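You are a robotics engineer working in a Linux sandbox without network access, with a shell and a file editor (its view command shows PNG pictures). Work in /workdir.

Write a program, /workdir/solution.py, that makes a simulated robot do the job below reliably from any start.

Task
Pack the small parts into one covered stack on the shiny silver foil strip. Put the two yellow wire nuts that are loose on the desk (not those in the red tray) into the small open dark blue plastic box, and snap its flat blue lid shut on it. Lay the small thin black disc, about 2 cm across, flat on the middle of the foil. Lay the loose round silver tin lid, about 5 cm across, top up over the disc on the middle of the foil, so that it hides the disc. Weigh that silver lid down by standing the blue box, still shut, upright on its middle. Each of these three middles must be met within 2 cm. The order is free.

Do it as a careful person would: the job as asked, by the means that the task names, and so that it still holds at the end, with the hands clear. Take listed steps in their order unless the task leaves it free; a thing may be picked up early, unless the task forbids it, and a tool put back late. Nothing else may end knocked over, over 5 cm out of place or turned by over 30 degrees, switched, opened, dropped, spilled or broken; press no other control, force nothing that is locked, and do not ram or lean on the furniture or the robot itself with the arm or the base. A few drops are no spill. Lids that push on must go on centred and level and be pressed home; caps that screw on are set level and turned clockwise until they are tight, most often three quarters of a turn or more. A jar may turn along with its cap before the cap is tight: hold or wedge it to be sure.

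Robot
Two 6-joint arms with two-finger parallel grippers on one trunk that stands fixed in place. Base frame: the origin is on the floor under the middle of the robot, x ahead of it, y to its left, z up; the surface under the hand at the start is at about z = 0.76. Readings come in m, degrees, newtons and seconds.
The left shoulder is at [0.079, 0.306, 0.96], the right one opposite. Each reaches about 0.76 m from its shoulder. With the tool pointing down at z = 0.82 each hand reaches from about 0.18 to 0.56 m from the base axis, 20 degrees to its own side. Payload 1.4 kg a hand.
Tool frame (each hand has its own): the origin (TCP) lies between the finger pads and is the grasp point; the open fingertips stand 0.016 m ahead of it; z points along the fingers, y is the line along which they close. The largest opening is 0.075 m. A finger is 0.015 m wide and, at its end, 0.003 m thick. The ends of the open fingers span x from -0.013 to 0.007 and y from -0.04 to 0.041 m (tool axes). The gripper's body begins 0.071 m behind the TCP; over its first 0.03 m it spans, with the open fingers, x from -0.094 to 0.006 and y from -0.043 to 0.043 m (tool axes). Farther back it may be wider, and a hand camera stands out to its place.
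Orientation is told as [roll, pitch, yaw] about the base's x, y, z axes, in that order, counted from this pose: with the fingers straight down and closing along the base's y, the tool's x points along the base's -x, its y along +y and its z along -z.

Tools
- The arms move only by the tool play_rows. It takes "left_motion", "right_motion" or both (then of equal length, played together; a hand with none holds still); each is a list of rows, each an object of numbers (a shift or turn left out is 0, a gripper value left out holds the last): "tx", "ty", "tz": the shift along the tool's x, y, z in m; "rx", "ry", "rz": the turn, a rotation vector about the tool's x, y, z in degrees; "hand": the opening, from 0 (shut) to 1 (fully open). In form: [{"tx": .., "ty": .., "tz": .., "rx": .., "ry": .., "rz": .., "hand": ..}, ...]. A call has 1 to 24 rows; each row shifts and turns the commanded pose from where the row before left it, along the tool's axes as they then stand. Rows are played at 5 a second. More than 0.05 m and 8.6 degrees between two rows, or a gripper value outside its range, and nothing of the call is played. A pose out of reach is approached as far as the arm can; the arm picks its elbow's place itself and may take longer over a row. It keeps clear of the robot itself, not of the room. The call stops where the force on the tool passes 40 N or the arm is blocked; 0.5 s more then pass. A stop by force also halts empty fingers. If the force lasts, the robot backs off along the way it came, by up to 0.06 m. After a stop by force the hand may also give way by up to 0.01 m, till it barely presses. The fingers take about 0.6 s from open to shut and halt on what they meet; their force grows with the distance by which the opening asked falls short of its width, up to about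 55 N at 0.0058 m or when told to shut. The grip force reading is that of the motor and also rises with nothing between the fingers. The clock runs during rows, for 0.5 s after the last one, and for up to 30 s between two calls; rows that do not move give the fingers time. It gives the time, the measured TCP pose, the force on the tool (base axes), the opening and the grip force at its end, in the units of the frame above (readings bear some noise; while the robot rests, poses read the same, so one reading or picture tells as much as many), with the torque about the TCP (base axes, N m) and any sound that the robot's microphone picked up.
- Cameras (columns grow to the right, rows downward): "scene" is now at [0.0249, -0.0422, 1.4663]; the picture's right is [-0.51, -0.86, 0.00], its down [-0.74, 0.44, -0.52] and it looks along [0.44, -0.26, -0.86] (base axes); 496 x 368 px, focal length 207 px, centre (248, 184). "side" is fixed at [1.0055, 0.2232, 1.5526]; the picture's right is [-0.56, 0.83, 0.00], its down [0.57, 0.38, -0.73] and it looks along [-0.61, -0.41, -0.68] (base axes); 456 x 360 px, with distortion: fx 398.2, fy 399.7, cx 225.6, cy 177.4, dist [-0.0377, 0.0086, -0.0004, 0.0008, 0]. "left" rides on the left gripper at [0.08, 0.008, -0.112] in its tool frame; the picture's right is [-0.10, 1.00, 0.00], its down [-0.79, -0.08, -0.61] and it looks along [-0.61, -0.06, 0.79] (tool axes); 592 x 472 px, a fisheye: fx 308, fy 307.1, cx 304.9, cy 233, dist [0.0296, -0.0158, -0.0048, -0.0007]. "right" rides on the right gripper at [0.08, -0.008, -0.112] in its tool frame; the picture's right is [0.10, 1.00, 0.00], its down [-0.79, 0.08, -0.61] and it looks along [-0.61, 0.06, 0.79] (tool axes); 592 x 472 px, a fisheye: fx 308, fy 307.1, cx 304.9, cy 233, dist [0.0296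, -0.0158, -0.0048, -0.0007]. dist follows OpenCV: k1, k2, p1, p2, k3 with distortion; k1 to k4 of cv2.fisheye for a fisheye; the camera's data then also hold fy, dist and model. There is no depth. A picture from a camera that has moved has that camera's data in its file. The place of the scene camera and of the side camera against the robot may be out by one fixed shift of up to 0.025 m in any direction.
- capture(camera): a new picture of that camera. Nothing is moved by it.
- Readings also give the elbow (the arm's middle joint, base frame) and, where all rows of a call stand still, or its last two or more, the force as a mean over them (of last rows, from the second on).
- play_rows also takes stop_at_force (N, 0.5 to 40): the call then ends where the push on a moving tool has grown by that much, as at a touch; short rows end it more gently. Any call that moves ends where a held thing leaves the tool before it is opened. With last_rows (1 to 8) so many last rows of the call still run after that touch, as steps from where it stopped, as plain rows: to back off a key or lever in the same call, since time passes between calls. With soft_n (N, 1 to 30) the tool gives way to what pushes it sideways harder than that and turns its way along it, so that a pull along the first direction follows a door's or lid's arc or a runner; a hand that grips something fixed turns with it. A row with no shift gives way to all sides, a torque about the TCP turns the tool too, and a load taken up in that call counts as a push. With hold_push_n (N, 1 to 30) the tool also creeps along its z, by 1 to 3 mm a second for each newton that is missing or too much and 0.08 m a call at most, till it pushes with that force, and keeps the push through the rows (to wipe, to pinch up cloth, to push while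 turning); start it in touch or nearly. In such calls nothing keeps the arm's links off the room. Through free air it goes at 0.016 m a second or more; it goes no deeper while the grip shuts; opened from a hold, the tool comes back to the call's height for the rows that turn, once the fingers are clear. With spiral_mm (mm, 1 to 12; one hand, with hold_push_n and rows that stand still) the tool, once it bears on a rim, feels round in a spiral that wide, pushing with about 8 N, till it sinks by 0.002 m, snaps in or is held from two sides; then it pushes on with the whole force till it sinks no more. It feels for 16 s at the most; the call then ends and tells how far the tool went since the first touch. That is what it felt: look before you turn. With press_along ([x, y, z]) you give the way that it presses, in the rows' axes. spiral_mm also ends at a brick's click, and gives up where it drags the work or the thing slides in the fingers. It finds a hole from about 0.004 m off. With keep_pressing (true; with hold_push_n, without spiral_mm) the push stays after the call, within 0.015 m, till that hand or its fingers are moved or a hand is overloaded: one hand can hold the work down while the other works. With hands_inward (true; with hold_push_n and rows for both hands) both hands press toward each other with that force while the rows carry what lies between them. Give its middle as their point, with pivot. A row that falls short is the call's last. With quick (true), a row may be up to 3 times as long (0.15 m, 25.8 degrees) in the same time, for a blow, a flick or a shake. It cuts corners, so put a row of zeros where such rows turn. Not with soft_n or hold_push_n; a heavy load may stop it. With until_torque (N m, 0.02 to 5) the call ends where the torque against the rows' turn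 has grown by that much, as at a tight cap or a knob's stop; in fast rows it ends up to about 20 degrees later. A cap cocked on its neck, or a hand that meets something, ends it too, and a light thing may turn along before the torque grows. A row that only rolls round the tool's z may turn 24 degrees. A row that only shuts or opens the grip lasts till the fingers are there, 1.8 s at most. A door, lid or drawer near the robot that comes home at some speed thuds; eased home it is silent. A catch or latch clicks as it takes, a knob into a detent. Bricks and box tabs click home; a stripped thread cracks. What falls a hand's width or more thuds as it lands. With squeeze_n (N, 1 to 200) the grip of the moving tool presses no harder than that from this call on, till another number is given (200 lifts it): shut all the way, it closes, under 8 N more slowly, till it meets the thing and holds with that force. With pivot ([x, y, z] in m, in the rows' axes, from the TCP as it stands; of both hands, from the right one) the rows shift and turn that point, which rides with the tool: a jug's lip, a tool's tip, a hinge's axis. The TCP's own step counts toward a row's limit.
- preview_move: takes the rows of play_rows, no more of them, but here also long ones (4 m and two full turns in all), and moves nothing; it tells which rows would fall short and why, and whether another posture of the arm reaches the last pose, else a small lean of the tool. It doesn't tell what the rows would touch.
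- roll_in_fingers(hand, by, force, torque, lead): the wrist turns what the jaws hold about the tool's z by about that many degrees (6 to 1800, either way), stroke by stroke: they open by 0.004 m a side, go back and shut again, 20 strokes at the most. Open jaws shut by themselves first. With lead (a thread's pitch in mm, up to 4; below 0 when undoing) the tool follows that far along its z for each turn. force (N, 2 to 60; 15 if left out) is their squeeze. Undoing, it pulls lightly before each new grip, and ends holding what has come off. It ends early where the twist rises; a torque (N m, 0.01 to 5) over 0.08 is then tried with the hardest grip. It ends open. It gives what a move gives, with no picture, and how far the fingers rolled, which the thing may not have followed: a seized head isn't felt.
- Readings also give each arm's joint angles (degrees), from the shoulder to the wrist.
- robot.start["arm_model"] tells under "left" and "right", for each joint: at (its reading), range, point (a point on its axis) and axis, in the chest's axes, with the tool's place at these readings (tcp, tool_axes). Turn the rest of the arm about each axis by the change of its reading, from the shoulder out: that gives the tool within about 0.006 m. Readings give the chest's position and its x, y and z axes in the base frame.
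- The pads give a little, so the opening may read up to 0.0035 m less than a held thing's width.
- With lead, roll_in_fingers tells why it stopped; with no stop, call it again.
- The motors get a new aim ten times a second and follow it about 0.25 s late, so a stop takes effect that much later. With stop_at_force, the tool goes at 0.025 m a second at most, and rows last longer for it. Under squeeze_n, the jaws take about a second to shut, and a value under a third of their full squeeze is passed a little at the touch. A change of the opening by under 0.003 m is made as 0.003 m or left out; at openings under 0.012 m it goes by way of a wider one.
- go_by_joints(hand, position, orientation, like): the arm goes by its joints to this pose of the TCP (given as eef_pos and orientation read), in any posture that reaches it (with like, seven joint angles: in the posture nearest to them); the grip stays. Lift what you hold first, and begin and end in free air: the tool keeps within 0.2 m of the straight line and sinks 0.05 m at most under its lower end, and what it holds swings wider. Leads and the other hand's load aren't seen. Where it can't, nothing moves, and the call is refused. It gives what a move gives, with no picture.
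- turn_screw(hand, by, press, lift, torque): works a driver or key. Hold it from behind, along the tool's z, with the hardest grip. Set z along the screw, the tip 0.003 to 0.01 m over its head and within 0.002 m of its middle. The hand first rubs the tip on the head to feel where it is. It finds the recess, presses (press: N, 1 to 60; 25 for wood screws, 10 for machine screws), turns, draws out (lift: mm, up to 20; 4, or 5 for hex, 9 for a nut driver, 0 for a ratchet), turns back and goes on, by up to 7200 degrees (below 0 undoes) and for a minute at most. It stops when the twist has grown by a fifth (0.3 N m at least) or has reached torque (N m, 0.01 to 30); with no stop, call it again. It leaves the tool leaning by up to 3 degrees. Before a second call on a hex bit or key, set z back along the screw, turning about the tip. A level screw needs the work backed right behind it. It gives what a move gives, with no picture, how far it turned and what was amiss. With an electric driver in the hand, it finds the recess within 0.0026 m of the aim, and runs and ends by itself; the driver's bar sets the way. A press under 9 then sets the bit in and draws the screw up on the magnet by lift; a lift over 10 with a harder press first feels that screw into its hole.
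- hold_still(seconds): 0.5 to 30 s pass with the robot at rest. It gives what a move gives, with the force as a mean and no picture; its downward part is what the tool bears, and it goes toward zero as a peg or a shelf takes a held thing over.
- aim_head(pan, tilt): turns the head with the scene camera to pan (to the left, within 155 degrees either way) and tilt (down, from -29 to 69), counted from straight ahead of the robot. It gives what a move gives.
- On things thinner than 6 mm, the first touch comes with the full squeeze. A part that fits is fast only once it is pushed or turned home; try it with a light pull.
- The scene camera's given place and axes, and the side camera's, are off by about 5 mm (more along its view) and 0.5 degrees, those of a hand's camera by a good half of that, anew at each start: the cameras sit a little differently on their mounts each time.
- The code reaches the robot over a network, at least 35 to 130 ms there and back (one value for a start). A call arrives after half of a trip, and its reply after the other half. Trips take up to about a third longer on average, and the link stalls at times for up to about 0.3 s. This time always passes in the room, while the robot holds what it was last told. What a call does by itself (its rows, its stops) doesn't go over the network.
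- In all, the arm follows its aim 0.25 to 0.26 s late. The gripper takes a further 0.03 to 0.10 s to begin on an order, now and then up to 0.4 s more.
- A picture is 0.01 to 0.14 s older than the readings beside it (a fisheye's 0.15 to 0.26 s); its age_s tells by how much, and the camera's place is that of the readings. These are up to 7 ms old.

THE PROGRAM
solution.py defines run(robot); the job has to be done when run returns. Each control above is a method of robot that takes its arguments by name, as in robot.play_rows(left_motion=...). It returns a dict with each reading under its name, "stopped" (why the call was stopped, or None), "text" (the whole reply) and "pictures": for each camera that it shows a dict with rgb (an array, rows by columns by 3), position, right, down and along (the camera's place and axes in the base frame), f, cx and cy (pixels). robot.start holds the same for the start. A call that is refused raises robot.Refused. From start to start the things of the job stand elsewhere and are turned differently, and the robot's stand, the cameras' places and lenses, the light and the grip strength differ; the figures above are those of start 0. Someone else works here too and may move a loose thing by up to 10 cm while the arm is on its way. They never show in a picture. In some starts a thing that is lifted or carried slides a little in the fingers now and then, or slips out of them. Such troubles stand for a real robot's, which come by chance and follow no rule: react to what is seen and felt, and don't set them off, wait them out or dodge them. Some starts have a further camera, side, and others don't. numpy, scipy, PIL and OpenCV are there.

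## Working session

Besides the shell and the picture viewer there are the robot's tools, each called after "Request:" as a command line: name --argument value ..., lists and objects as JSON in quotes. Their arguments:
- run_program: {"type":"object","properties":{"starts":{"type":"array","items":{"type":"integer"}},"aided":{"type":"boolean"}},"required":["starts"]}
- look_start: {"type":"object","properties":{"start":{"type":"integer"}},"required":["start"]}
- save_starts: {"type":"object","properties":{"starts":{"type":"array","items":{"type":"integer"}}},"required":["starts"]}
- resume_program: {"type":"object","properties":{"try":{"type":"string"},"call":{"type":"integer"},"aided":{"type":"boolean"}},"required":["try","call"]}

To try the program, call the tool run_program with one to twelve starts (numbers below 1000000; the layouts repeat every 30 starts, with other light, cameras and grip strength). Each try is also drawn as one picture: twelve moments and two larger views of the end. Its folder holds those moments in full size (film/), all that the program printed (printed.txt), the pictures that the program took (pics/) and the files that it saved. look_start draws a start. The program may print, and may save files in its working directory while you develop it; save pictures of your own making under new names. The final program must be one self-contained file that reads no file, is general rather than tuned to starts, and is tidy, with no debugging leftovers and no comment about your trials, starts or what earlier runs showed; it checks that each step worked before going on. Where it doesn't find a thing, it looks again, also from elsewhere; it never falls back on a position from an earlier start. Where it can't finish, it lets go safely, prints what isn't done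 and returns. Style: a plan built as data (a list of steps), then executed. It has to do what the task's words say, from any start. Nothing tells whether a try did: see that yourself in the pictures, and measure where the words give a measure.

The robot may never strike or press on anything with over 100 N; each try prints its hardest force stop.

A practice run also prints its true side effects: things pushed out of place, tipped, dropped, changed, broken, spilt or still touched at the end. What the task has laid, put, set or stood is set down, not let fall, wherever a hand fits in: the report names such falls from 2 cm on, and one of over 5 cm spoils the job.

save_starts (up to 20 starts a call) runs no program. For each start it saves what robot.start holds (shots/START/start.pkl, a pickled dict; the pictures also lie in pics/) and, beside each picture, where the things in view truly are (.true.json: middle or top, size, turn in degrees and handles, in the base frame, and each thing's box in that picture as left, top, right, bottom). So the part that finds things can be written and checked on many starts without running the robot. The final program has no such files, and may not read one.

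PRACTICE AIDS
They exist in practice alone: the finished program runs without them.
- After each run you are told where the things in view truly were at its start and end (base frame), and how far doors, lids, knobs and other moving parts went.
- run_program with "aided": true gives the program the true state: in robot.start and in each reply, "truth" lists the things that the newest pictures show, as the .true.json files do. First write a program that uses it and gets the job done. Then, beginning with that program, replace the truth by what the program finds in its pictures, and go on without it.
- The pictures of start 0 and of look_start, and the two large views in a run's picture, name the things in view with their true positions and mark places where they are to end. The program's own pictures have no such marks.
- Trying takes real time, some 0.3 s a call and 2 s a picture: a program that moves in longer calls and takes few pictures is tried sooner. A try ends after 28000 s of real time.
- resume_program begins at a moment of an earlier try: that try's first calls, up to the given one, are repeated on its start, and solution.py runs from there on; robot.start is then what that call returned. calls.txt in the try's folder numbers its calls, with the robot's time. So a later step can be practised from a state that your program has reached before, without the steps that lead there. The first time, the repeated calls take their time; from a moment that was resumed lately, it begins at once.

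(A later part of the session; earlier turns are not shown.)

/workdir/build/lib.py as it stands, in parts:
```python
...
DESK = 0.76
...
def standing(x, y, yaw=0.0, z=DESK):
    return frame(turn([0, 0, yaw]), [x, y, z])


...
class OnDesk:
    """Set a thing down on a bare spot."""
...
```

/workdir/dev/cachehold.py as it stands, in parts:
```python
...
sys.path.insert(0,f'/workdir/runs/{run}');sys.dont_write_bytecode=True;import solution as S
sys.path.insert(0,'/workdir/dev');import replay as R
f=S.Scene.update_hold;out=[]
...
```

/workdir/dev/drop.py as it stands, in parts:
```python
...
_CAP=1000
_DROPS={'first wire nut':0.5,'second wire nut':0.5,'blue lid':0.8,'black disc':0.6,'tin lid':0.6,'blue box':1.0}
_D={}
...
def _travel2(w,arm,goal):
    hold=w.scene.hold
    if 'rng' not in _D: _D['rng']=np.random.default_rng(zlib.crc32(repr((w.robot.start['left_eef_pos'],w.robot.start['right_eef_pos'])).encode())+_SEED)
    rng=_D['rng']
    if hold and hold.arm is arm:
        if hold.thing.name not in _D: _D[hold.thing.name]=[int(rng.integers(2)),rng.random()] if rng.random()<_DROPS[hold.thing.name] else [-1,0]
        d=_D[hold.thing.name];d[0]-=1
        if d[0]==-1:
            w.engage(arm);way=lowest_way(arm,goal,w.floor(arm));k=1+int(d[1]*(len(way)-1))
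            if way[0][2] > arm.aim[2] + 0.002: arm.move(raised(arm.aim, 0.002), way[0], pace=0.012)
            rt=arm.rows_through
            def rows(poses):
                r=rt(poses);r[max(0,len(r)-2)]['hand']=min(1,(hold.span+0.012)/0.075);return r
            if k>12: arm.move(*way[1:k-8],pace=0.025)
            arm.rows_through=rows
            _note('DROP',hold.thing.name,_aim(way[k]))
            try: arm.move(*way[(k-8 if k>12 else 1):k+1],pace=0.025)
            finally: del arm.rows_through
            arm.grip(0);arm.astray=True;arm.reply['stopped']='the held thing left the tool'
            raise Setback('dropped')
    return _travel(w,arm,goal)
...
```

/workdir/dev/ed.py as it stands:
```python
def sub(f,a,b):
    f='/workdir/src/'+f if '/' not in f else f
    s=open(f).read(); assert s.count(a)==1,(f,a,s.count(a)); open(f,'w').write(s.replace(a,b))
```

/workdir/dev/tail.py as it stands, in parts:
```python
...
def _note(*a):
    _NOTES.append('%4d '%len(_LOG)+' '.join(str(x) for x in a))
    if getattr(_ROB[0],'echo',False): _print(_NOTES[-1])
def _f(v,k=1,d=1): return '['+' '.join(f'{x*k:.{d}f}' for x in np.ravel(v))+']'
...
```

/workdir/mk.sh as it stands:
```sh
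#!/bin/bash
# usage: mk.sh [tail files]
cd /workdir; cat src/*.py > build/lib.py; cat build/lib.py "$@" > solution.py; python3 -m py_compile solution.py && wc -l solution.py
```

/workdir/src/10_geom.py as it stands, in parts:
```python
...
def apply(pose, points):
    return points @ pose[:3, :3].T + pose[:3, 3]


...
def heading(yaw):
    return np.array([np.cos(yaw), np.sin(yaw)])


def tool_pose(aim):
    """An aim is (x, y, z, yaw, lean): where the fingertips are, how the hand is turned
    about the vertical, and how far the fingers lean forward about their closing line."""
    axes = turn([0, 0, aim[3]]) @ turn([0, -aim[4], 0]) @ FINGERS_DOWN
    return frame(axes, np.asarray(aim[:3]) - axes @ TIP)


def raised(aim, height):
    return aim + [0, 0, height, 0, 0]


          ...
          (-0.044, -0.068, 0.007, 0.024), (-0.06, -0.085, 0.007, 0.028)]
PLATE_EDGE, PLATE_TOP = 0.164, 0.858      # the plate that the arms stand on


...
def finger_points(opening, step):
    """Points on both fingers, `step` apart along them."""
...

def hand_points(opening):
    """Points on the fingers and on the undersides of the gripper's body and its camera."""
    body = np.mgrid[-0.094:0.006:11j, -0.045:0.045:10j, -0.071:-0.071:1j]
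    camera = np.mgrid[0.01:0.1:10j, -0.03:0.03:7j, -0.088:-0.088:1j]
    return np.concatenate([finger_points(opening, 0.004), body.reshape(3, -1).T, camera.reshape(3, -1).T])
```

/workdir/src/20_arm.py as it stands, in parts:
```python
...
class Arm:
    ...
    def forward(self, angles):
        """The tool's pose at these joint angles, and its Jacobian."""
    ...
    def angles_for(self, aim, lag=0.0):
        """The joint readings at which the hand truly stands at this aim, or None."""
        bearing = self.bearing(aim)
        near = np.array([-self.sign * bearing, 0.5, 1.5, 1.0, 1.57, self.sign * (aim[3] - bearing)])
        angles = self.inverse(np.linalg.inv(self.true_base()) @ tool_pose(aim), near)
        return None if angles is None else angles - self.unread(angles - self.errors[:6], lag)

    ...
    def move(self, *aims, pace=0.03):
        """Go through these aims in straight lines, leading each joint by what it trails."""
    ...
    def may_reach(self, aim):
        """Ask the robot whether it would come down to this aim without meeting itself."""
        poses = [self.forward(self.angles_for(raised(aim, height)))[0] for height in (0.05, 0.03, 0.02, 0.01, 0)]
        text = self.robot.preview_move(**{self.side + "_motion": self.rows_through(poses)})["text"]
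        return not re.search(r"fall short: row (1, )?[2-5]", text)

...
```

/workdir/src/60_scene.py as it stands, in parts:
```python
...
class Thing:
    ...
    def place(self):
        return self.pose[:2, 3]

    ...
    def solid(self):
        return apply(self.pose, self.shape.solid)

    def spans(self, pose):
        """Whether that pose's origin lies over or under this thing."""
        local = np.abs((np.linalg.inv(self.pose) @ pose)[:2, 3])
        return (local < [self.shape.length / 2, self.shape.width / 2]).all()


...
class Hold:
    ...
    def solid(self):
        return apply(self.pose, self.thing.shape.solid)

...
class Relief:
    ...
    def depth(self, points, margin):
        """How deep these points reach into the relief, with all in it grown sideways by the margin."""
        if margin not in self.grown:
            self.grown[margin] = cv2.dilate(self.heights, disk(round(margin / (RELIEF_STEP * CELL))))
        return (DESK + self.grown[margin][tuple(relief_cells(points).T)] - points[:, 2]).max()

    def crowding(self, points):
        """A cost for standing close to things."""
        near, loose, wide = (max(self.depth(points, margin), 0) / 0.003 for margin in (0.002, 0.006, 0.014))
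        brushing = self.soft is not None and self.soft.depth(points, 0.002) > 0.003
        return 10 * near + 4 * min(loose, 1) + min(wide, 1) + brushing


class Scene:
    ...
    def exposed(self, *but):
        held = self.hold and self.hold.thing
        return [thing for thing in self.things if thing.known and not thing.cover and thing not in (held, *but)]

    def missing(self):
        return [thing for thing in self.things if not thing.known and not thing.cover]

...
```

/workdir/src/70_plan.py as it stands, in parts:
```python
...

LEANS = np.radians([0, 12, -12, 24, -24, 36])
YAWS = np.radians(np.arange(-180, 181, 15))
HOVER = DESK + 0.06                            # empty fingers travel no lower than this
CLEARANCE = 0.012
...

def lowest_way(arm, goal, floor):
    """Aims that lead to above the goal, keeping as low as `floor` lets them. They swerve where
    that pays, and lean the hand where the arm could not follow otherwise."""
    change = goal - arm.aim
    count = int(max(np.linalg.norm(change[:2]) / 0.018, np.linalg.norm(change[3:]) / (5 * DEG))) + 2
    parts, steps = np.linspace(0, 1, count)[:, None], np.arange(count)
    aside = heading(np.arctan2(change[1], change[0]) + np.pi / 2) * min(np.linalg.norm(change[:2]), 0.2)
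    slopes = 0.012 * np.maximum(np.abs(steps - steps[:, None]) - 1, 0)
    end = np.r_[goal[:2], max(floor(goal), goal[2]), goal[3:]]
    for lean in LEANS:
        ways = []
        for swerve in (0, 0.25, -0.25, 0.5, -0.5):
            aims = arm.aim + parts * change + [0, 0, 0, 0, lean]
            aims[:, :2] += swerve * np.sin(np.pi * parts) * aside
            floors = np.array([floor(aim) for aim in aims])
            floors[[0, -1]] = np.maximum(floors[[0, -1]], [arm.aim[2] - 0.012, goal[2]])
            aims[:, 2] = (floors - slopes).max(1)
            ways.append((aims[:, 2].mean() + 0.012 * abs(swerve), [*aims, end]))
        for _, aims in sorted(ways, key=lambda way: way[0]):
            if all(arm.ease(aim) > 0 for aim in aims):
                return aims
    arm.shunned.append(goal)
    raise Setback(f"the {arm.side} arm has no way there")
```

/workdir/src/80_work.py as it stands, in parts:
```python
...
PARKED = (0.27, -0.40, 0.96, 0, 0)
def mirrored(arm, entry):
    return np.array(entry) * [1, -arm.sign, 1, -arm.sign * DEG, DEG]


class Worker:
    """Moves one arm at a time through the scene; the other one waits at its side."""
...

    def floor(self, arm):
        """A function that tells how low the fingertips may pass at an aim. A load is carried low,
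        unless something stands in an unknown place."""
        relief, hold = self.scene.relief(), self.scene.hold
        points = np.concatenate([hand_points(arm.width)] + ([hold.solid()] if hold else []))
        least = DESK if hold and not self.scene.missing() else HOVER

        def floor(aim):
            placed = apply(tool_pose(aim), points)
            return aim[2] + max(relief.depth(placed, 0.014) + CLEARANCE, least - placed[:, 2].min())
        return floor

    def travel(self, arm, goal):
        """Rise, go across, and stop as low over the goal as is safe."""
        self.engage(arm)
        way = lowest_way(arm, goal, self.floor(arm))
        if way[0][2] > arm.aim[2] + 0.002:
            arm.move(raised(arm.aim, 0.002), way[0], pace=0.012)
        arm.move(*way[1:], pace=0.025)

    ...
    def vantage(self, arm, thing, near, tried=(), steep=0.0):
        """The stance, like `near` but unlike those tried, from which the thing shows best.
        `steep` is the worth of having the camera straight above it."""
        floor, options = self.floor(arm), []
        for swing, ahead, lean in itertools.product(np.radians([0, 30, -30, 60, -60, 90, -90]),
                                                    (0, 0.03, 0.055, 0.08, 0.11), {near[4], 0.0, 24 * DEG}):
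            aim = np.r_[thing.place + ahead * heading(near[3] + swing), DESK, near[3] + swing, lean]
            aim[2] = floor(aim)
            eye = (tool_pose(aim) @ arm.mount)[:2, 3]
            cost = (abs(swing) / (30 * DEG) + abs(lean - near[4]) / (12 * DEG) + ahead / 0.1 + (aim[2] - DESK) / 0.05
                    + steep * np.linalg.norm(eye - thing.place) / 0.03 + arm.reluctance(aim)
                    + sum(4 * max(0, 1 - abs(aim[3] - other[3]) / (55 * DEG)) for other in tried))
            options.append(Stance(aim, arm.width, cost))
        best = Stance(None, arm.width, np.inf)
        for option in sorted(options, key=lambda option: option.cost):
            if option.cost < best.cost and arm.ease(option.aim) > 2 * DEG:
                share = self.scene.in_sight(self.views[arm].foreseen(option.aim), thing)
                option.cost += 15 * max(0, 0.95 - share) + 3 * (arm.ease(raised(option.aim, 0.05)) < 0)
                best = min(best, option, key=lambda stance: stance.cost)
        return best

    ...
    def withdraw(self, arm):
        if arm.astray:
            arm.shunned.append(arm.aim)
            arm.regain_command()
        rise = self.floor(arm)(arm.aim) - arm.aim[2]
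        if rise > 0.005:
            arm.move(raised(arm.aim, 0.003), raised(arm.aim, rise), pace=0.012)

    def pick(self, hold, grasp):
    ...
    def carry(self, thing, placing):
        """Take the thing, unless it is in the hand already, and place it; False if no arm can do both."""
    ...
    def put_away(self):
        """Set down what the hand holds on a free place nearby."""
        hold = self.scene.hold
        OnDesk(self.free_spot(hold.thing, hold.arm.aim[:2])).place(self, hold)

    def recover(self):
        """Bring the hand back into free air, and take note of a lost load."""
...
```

```bash
cd /workdir && ./mk.sh; cat runs/028_start0/map.txt | sed 's/a joint would pass its li/J/g' | cut -c1-170
```

```text
1780 solution.py
y0.03 yaw   0 lean  12 3B 193/0  3B 191/0  3B 183/0  3B 175/0 
y0.03 yaw   0 lean   0 3B 174/0  3B 174/0  3B 174/0  3B 174/0 
y0.03 yaw   0 lean -12 3B 167/0  3B 170/0  3B 173/0  3B 173/0 
y0.03 yaw   0 lean -24 3B 160/0  3B 167/0  3B 173/0  3B 173/0 
y0.03 yaw   0 lean -36 3B 153/0  3B 166/0  3B 173/0  1o 288/3 joint 4 at its end (1 is 
y0.03 yaw   0 lean -48 1o 298/6 joint 4 at its end (1 is  1o 302/8 joint 4 at its end (1 is  1o 305/11joint 4 at its end (1 is  1o 307/15joint 4 at its end (1 is 
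y0.03 yaw   0 lean -60 1o 329/19joint 4 at its end (1 is  1o 328/20joint 4 at its end (1 is  1o 325/23joint 4 at its end (1 is  1o 320/27joint 4 at its end (1 is 
y0.03 yaw -30 lean  12 3B 207/0  3B 207/0  3B 196/0  3B 183/0 
y0.03 yaw -30 lean   0 3B 192/0  3B 192/0  3B 187/0  3B 182/0 
y0.03 yaw -30 lean -12 3B 179/0  3B 179/0  3B 182/0  3B 182/0 
y0.03 yaw -30 lean -24 3B 173/0  3B 178/0  3B 182/0  3B 182/0 
y0.03 yaw -30 lean -36 1o 296/5 joint 4 at its end (1 is  1o 300/7 joint 4 at its end (1 is  1o 304/10joint 4 at its end (1 is  1o 308/15joint 4 at its end (1 is 
y0.03 yaw -30 lean -48 1o 332/18joint 4 at its end (1 is  1o 330/20joint 4 at its end (1 is  1o 327/23joint 4 at its end (1 is  1o 322/26joint 4 at its end (1 is 
y0.03 yaw -30 lean -60 1o 354/31joint 4 at its end (1 is  1o 351/32joint 4 at its end (1 is  1o 342/34joint 4 at its end (1 is  1o 333/37joint 4 at its end (1 is 
y0.03 yaw -60 lean  12 3B 212/0  3B 212/0  3B 202/0  3B 186/0 
y0.03 yaw -60 lean   0 3B 205/0  3B 205/0  3B 196/0  3B 186/0 
y0.03 yaw -60 lean -12 3B 196/0  3B 196/0  3B 190/0  3B 184/0 
y0.03 yaw -60 lean -24 3B 189/0  3B 189/0  3B 186/0  1o 287/5 joint 4 at its end (1 is 
y0.03 yaw -60 lean -36 1o 306/12joint 4 at its end (1 is  1o 310/15joint 4 at its end (1 is  1o 313/19joint 4 at its end (1 is  1o 314/26joint 4 at its end (1 is 
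y0.03 yaw -60 lean -48 1o 343/30joint 4 at its end (1 is  1o 341/32joint 4 at its end (1 is  1o 334/34joint 4 at its end (1 is  1o 329/40joint 4 at its end (1 is 
y0.03 yaw -60 lean -60 1o 366/43joint 4 at its end (1 is  1o 360/45joint 4 at its end (1 is  1o 350/47joint 4 at its end (1 is  1o 339/50joint 4 at its end (1 is 
y0.03 yaw -90 lean  12 3B 205/0  3B 205/0  3B 197/0  3B 185/0 
y0.03 yaw -90 lean   0 3B 208/0  3B 205/0  3B 196/0  3B 184/0 
y0.03 yaw -90 lean -12 3B 208/0  3B 208/0  3B 204/0  3B 185/0 
y0.03 yaw -90 lean -24 3B 208/0  3B 208/0  3B 208/0  3B 185/0 
y0.03 yaw -90 lean -36 3B 208/0  3B 208/0  1o 300/16joint 4 at its end (1 is  1o 311/32joint 4 at its end (1 is 
y0.03 yaw -90 lean -48 1o 338/36joint 4 at its end (1 is  1o 339/40joint 4 at its end (1 is  1o 336/46joint 4 at its end (1 is  1o 330/53joint 4 at its end (1 is 
y0.03 yaw -90 lean -60 1o 367/55joint 4 at its end (1 is  1o 361/57joint 4 at its end (1 is  1o 352/61joint 4 at its end (1 is  1o 340/65joint 4 at its end (1 is 
y0.03 yaw  30 lean  12 3B 207/0  3B 205/0  3B 196/0  3B 183/0 
y0.03 yaw  30 lean   0 3B 190/0  3B 190/0  3B 187/0  3B 182/0 
y0.03 yaw  30 lean -12 3B 179/0  3B 180/0  3B 182/0  3B 182/0 
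y0.03 yaw  30 lean -24 3B 173/0  3B 178/0  3B 182/0  3B 182/0 
y0.03 yaw  30 lean -36 3B 167/0  3B 176/0  3B 180/0  3B 180/0 
y0.03 yaw  30 lean -48 3B 158/0  3B 173/0  3B 180/0  3B 179/0 
y0.03 yaw  30 lean -60 3B 148/0  3B 170/0  3B 177/0  3B 177/0 
y0.03 yaw  60 lean  12 3o 229/0 joint 6 at its end (1 is  3o 229/0 joint 6 at its end (1 is  3o 229/0 joint 6 at its end (1 is  3o 229/0 joint 6 at its end (1 is 
y0.03 yaw  60 lean   0 3B 204/0  3B 204/0  3B 196/0  3B 185/0 
y0.03 yaw  60 lean -12 3B 195/0  3B 195/0  3B 190/0  3B 184/0 
y0.03 yaw  60 lean -24 3B 189/0  3B 189/0  3B 186/0  3B 184/0 
y0.03 yaw  60 lean -36 3B 182/0  3B 182/0  3B 185/0  3B 183/0 
y0.03 yaw  60 lean -48 3B 177/0  3B 180/0  3B 183/0  3B 183/0 
y0.03 yaw  60 lean -60 3B 173/0  3B 179/0  3B 183/0  3B 181/0 
y0.03 yaw  90 lean  12 1o 314/19joint 6 at its end (1 is  1o 311/19joint 6 at its end (1 is  1o 306/19joint 6 at its end (1 is  1o 300/19joint 6 at its end (1 is 
y0.03 yaw  90 lean   0 1o 307/15joint 6 at its end (1 is  1o 304/15joint 6 at its end (1 is  1o 300/15joint 6 at its end (1 is  1o 295/15joint 6 at its end (1 is 
y0.03 yaw  90 lean -12 1o 299/11joint 6 at its end (1 is  1o 297/11joint 6 at its end (1 is  1o 295/11joint 6 at its end (1 is  1o 291/11joint 6 at its end (1 is 
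y0.03 yaw  90 lean -24 1o 294/8 joint 6 at its end (1 is  1o 292/8 joint 6 at its end (1 is  1o 290/8 joint 6 at its end (1 is  1o 288/8 joint 6 at its end (1 is 
y0.03 yaw  90 lean -36 1o 290/6 joint 6 at its end (1 is  1o 289/6 joint 6 at its end (1 is  1o 287/6 joint 6 at its end (1 is  1o 286/6 joint 6 at its end (1 is 
y0.03 yaw  90 lean -48 1o 288/5 joint 6 at its end (1 is  1o 287/5 joint 6 at its end (1 is  1o 286/5 joint 6 at its end (1 is  1o 285/5 joint 6 at its end (1 is 
y0.03 yaw  90 lean -60 1o 289/6 joint 6 at its end (1 is  1o 288/6 joint 6 at its end (1 is  1o 287/6 joint 6 at its end (1 is  1o 285/6 joint 6 at its end (1 is 
y0.2 yaw   0 lean  12 3B 227/0  3B 209/0  3B 183/0  3B 176/0 
y0.2 yaw   0 lean   0 3B 180/0  3B 174/0  3B 173/0  3B 173/0 
y0.2 yaw   0 lean -12 3B 167/0  3B 170/0  3B 173/0  3B 173/0 
y0.2 yaw   0 lean -24 3B 160/0  3B 167/0  3B 173/0  3B 173/0 
y0.2 yaw   0 lean -36 3B 153/0  3B 166/0  3B 172/0  3B 173/0 
y0.2 yaw   0 lean -48 3B 143/0  3B 164/0  3B 171/0  1o 297/7 joint 4 at its end (1 is 
y0.2 yaw   0 lean -60 1o 305/9 joint 4 at its end (1 is  1o 309/11joint 4 at its end (1 is  1o 313/15joint 4 at its end (1 is  1o 319/20joint 4 at its end (1 is 
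y0.2 yaw -30 lean  12 3B 217/0  3B 212/0  3B 220/0  3B 233/0 
y0.2 yaw -30 lean   0 3B 192/0  3B 192/0  3B 199/0  3B 193/0 
y0.2 yaw -30 lean -12 3B 179/0  3B 179/0  3B 182/0  3B 182/0 
y0.2 yaw -30 lean -24 3B 173/0  3B 178/0  3B 181/0  3B 181/0 
y0.2 yaw -30 lean -36 3B 167/0  3B 176/0  3B 180/0  3B 180/0 
y0.2 yaw -30 lean -48 3B 158/0  3B 173/0  1o 290/5 joint 4 at its end (1 is  1o 306/14joint 4 at its end (1 is 
y0.2 yaw -30 lean -60 1o 320/15joint 4 at its end (1 is  1o 324/19joint 4 at its end (1 is  1o 327/23joint 4 at its end (1 is  1o 330/29joint 4 at its end (1 is 
y0.2 yaw -60 lean  12 3B 212/0  3B 212/0  3B 202/0  3B 186/0 
y0.2 yaw -60 lean   0 3B 205/0  3B 205/0  3B 196/0  3B 186/0 
y0.2 yaw -60 lean -12 3B 196/0  3B 196/0  3B 190/0  3B 184/0 
y0.2 yaw -60 lean -24 3B 189/0  3B 189/0  3B 186/0  3B 184/0 
y0.2 yaw -60 lean -36 3B 182/0  3B 182/0  3B 183/0  3B 183/0 
y0.2 yaw -60 lean -48 3B 176/0  3B 180/0  3B 183/0  1o 295/11joint 4 at its end (1 is 
y0.2 yaw -60 lean -60 1o 307/14joint 4 at its end (1 is  1o 315/20joint 4 at its end (1 is  1o 323/28joint 4 at its end (1 is  1o 329/38joint 4 at its end (1 is 
y0.2 yaw -90 lean  12 3B 205/0  3B 205/0  3B 197/0  3B 185/0 
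y0.2 yaw -90 lean   0 3B 208/0  3B 205/0  3B 196/0  3B 184/0 
y0.2 yaw -90 lean -12 3B 208/0  3B 208/0  3B 202/0  3B 184/0 
y0.2 yaw -90 lean -24 3B 208/0  3B 208/0  3B 208/0  3B 185/0 
y0.2 yaw -90 lean -36 3B 208/0  3B 208/0  3B 208/0  3B 205/0 
y0.2 yaw -90 lean -48 3B 205/0  3B 208/0  3B 208/0  3B 208/0 
y0.2 yaw -90 lean -60 3B 206/0  3B 206/0  3B 208/0  1o 298/20joint 4 at its end (1 is 
y0.2 yaw  30 lean  12 3B 207/0  3B 205/0  3B 196/0  3B 183/0 
y0.2 yaw  30 lean   0 3B 190/0  3B 190/0  3B 187/0  3B 182/0 
y0.2 yaw  30 lean -12 3B 179/0  3B 179/0  3B 182/0  3B 182/0 
y0.2 yaw  30 lean -24 3B 173/0  3B 178/0  3B 181/0  3B 181/0 
y0.2 yaw  30 lean -36 3B 167/0  3B 176/0  3B 180/0  3B 180/0 
y0.2 yaw  30 lean -48 3B 158/0  3B 173/0  3B 180/0  3B 179/0 
y0.2 yaw  30 lean -60 3B 148/0  3B 170/0  3B 177/0  1o 295/8 joint 4 at its end (1 is 
y0.2 yaw  60 lean  12 3B 212/0  3B 211/0  3B 202/0  3B 186/0 
y0.2 yaw  60 lean   0 3B 204/0  3B 204/0  3B 196/0  3B 186/0 
y0.2 yaw  60 lean -12 3B 194/0  3B 194/0  3B 190/0  3B 184/0 
y0.2 yaw  60 lean -24 3B 189/0  3B 189/0  3B 186/0  3B 184/0 
y0.2 yaw  60 lean -36 3B 182/0  3B 182/0  3B 183/0  3B 185/0 
y0.2 yaw  60 lean -48 3B 177/0  3B 180/0  3B 183/0  3B 183/0 
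y0.2 yaw  60 lean -60 3B 173/0  3B 179/0  3B 183/0  3B 181/0 
y0.2 yaw  90 lean  12 3o 241/0 joint 6 at its end (1 is  3o 241/0 joint 6 at its end (1 is  3o 241/0 joint 6 at its end (1 is  3o 241/0 joint 6 at its end (1 is 
y0.2 yaw  90 lean   0 3B 208/0  3B 205/0  3B 196/0  3B 184/0 
y0.2 yaw  90 lean -12 3B 208/0  3B 205/0  3B 202/0  3B 185/0 
y0.2 yaw  90 lean -24 3B 208/0  3B 206/0  3B 205/0  3B 185/0 
y0.2 yaw  90 lean -36 3B 208/0  3B 208/0  3B 205/0  3B 205/0 
y0.2 yaw  90 lean -48 3B 208/0  3B 208/0  3B 205/0  3B 205/0 
y0.2 yaw  90 lean -60 3B 208/0  3B 208/0  3B 208/0  3B 206/0 
```

```bash
cd /workdir && cat > /tmp/e.py <<'EOF'
import sys;sys.path.insert(0,'/workdir/dev')
from ed import sub
sub('src/10_geom.py','''PLATE_EDGE, PLATE_TOP = 0.164, 0.858      # the plate that the arms stand on
''','''PLATE_EDGE, PLATE_BOTTOM, PLATE_TOP = 0.164, 0.794, 0.858      # the plate that the arms stand on
''')
sub('src/10_geom.py','''def hand_points(opening):''','''def off_plate(aim, points):
    """The aim, moved forward as far as these points of the tool need to pass the plate's edge."""
    return aim + [max(0, PLATE_EDGE + 0.018 - apply(tool_pose(aim), points)[:, 0].min()), 0, 0, 0, 0]


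def hand_points(opening):''')
sub('src/20_arm.py','''        poses = [self.forward(self.angles_for(raised(aim, height)))[0] for height in (0.05, 0.03, 0.02, 0.01, 0)]
''','''        above = off_plate(raised(aim, 0.05), finger_points(self.width, 0.01))
        poses = [self.forward(self.angles_for(step))[0] for step in np.linspace(above, aim, 5)]
''')
sub('src/60_scene.py','''        """A cost for standing close to things."""
''','''        """A cost for standing close to things. The fingertips may reach in under the plate."""
        points = points[(points[:, 0] > PLATE_EDGE + 0.01) | (points[:, 2] > PLATE_BOTTOM)]
''')
sub('src/70_plan.py','LEANS = np.radians([0, 12, -12, 24, -24, 36])','LEANS = np.radians([0, 12, -12, 24, -24, 36, -36])')
sub('src/70_plan.py','''def lowest_way(arm, goal, floor):
    """Aims that lead to above the goal, keeping as low as `floor` lets them. They swerve where''','''def lowest_way(arm, goal, lowest):
    """Aims that lead to above the goal, keeping as low as `lowest` lets them. They swerve where''')
sub('src/70_plan.py','''    end = np.r_[goal[:2], max(floor(goal), goal[2]), goal[3:]]
''','''    end = np.maximum(lowest(goal), goal)
''')
sub('src/70_plan.py','''            floors = np.array([floor(aim) for aim in aims])
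            floors[[0, -1]] = np.maximum(floors[[0, -1]], [arm.aim[2] - 0.012, goal[2]])
            aims[:, 2] = (floors - slopes).max(1)
''','''            aims = np.array([lowest(aim) for aim in aims])
            aims[[0, -1], 2] = np.maximum(aims[[0, -1], 2], [arm.aim[2] - 0.012, goal[2]])
            aims[:, 2] = (aims[:, 2] - slopes).max(1)
''')
sub('src/80_work.py','''    def floor(self, arm):
        """A function that tells how low the fingertips may pass at an aim. A load is carried low,
        unless something stands in an unknown place."""
        relief, hold = self.scene.relief(), self.scene.hold
        points = np.concatenate([hand_points(arm.width)] + ([hold.solid()] if hold else []))
        least = DESK if hold and not self.scene.missing() else HOVER

        def floor(aim):
            placed = apply(tool_pose(aim), points)
            return aim[2] + max(relief.depth(placed, 0.014) + CLEARANCE, least - placed[:, 2].min())
        return floor
''','''    def passage(self, arm):
        """A function that brings an aim off the plate and as low as the hand may pass. A load is
        carried low, unless something stands in an unknown place."""
        relief, hold = self.scene.relief(), self.scene.hold
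        load = [hold.solid()] if hold else []
        hanging = np.concatenate([finger_points(arm.width, 0.01)] + load)
        points = np.concatenate([hand_points(arm.width)] + load)
        least = DESK if hold and not self.scene.missing() else HOVER

        def lowest(aim):
            aim = off_plate(aim, hanging)
            placed = apply(tool_pose(aim), points)
            return raised(aim, max(relief.depth(placed, 0.014) + CLEARANCE, least - placed[:, 2].min()))
        return lowest
''')
sub('src/80_work.py','lowest_way(arm, goal, self.floor(arm))','lowest_way(arm, goal, self.passage(arm))')
sub('src/80_work.py','floor, options = self.floor(arm), []','lowest, options = self.passage(arm), []')
sub('src/80_work.py','''            aim = np.r_[thing.place + ahead * heading(near[3] + swing), DESK, near[3] + swing, lean]
            aim[2] = floor(aim)
''','''            aim = lowest(np.r_[thing.place + ahead * heading(near[3] + swing), DESK, near[3] + swing, lean])
''')
sub('src/80_work.py','''        rise = self.floor(arm)(arm.aim) - arm.aim[2]
        if rise > 0.005:
            arm.move(raised(arm.aim, 0.003), raised(arm.aim, rise), pace=0.012)
''','''        clear = self.passage(arm)(arm.aim)
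        if clear[2] > arm.aim[2] + 0.005:
            arm.move(raised(arm.aim, 0.003), clear, pace=0.012)
''')
sub('dev/drop.py','w.floor(arm)','w.passage(arm)')
EOF
python3 /tmp/e.py; grep -n "floor" src/*.py
cat > dev/near.py <<'EOF'

# ======== development: first put things close to the plate, then do the job
_CAP=1000
_begin=Worker.begin
def _begin2(w):
    _begin(w)
    rng=np.random.default_rng(zlib.crc32(repr((w.robot.start['left_eef_pos'],w.robot.start['right_eef_pos'])).encode())+_SEED)
    T={t.name:t for t in w.scene.things}
    for name in rng.permutation(_NEAR)[:2]:
        t=T[name];old=t.pose
        for k in range(60):
            spot=np.array([rng.uniform(0.168,0.19),t.place[1]+rng.uniform(-0.1,0.1)])
            if abs(spot[1])>0.2: continue
            if all(np.linalg.norm(o.solid()[:,:2]-spot,axis=1).min()>t.shape.length/2+0.02 and not o.spans(standing(*spot)) for o in w.scene.exposed(t)):
                _note('NEAR',name,_f(spot,1e3))
                try:
                    if w.carry(t,OnDesk(spot)): break
                except Setback as e:
                    _note('near failed',e);w.recover()
                    if w.scene.hold: w.put_away()
                    break
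                if k>12: break
    w.travel(w.busy,mirrored(w.busy,PARKED))
    _note('NEAR done')
Worker.begin=_begin2
_NEAR=['first wire nut','second wire nut','black disc','tin lid','blue lid']
_SEED=0
EOF
./mk.sh dev/tail.py dev/near.py
```

```text
1891 solution.py
```

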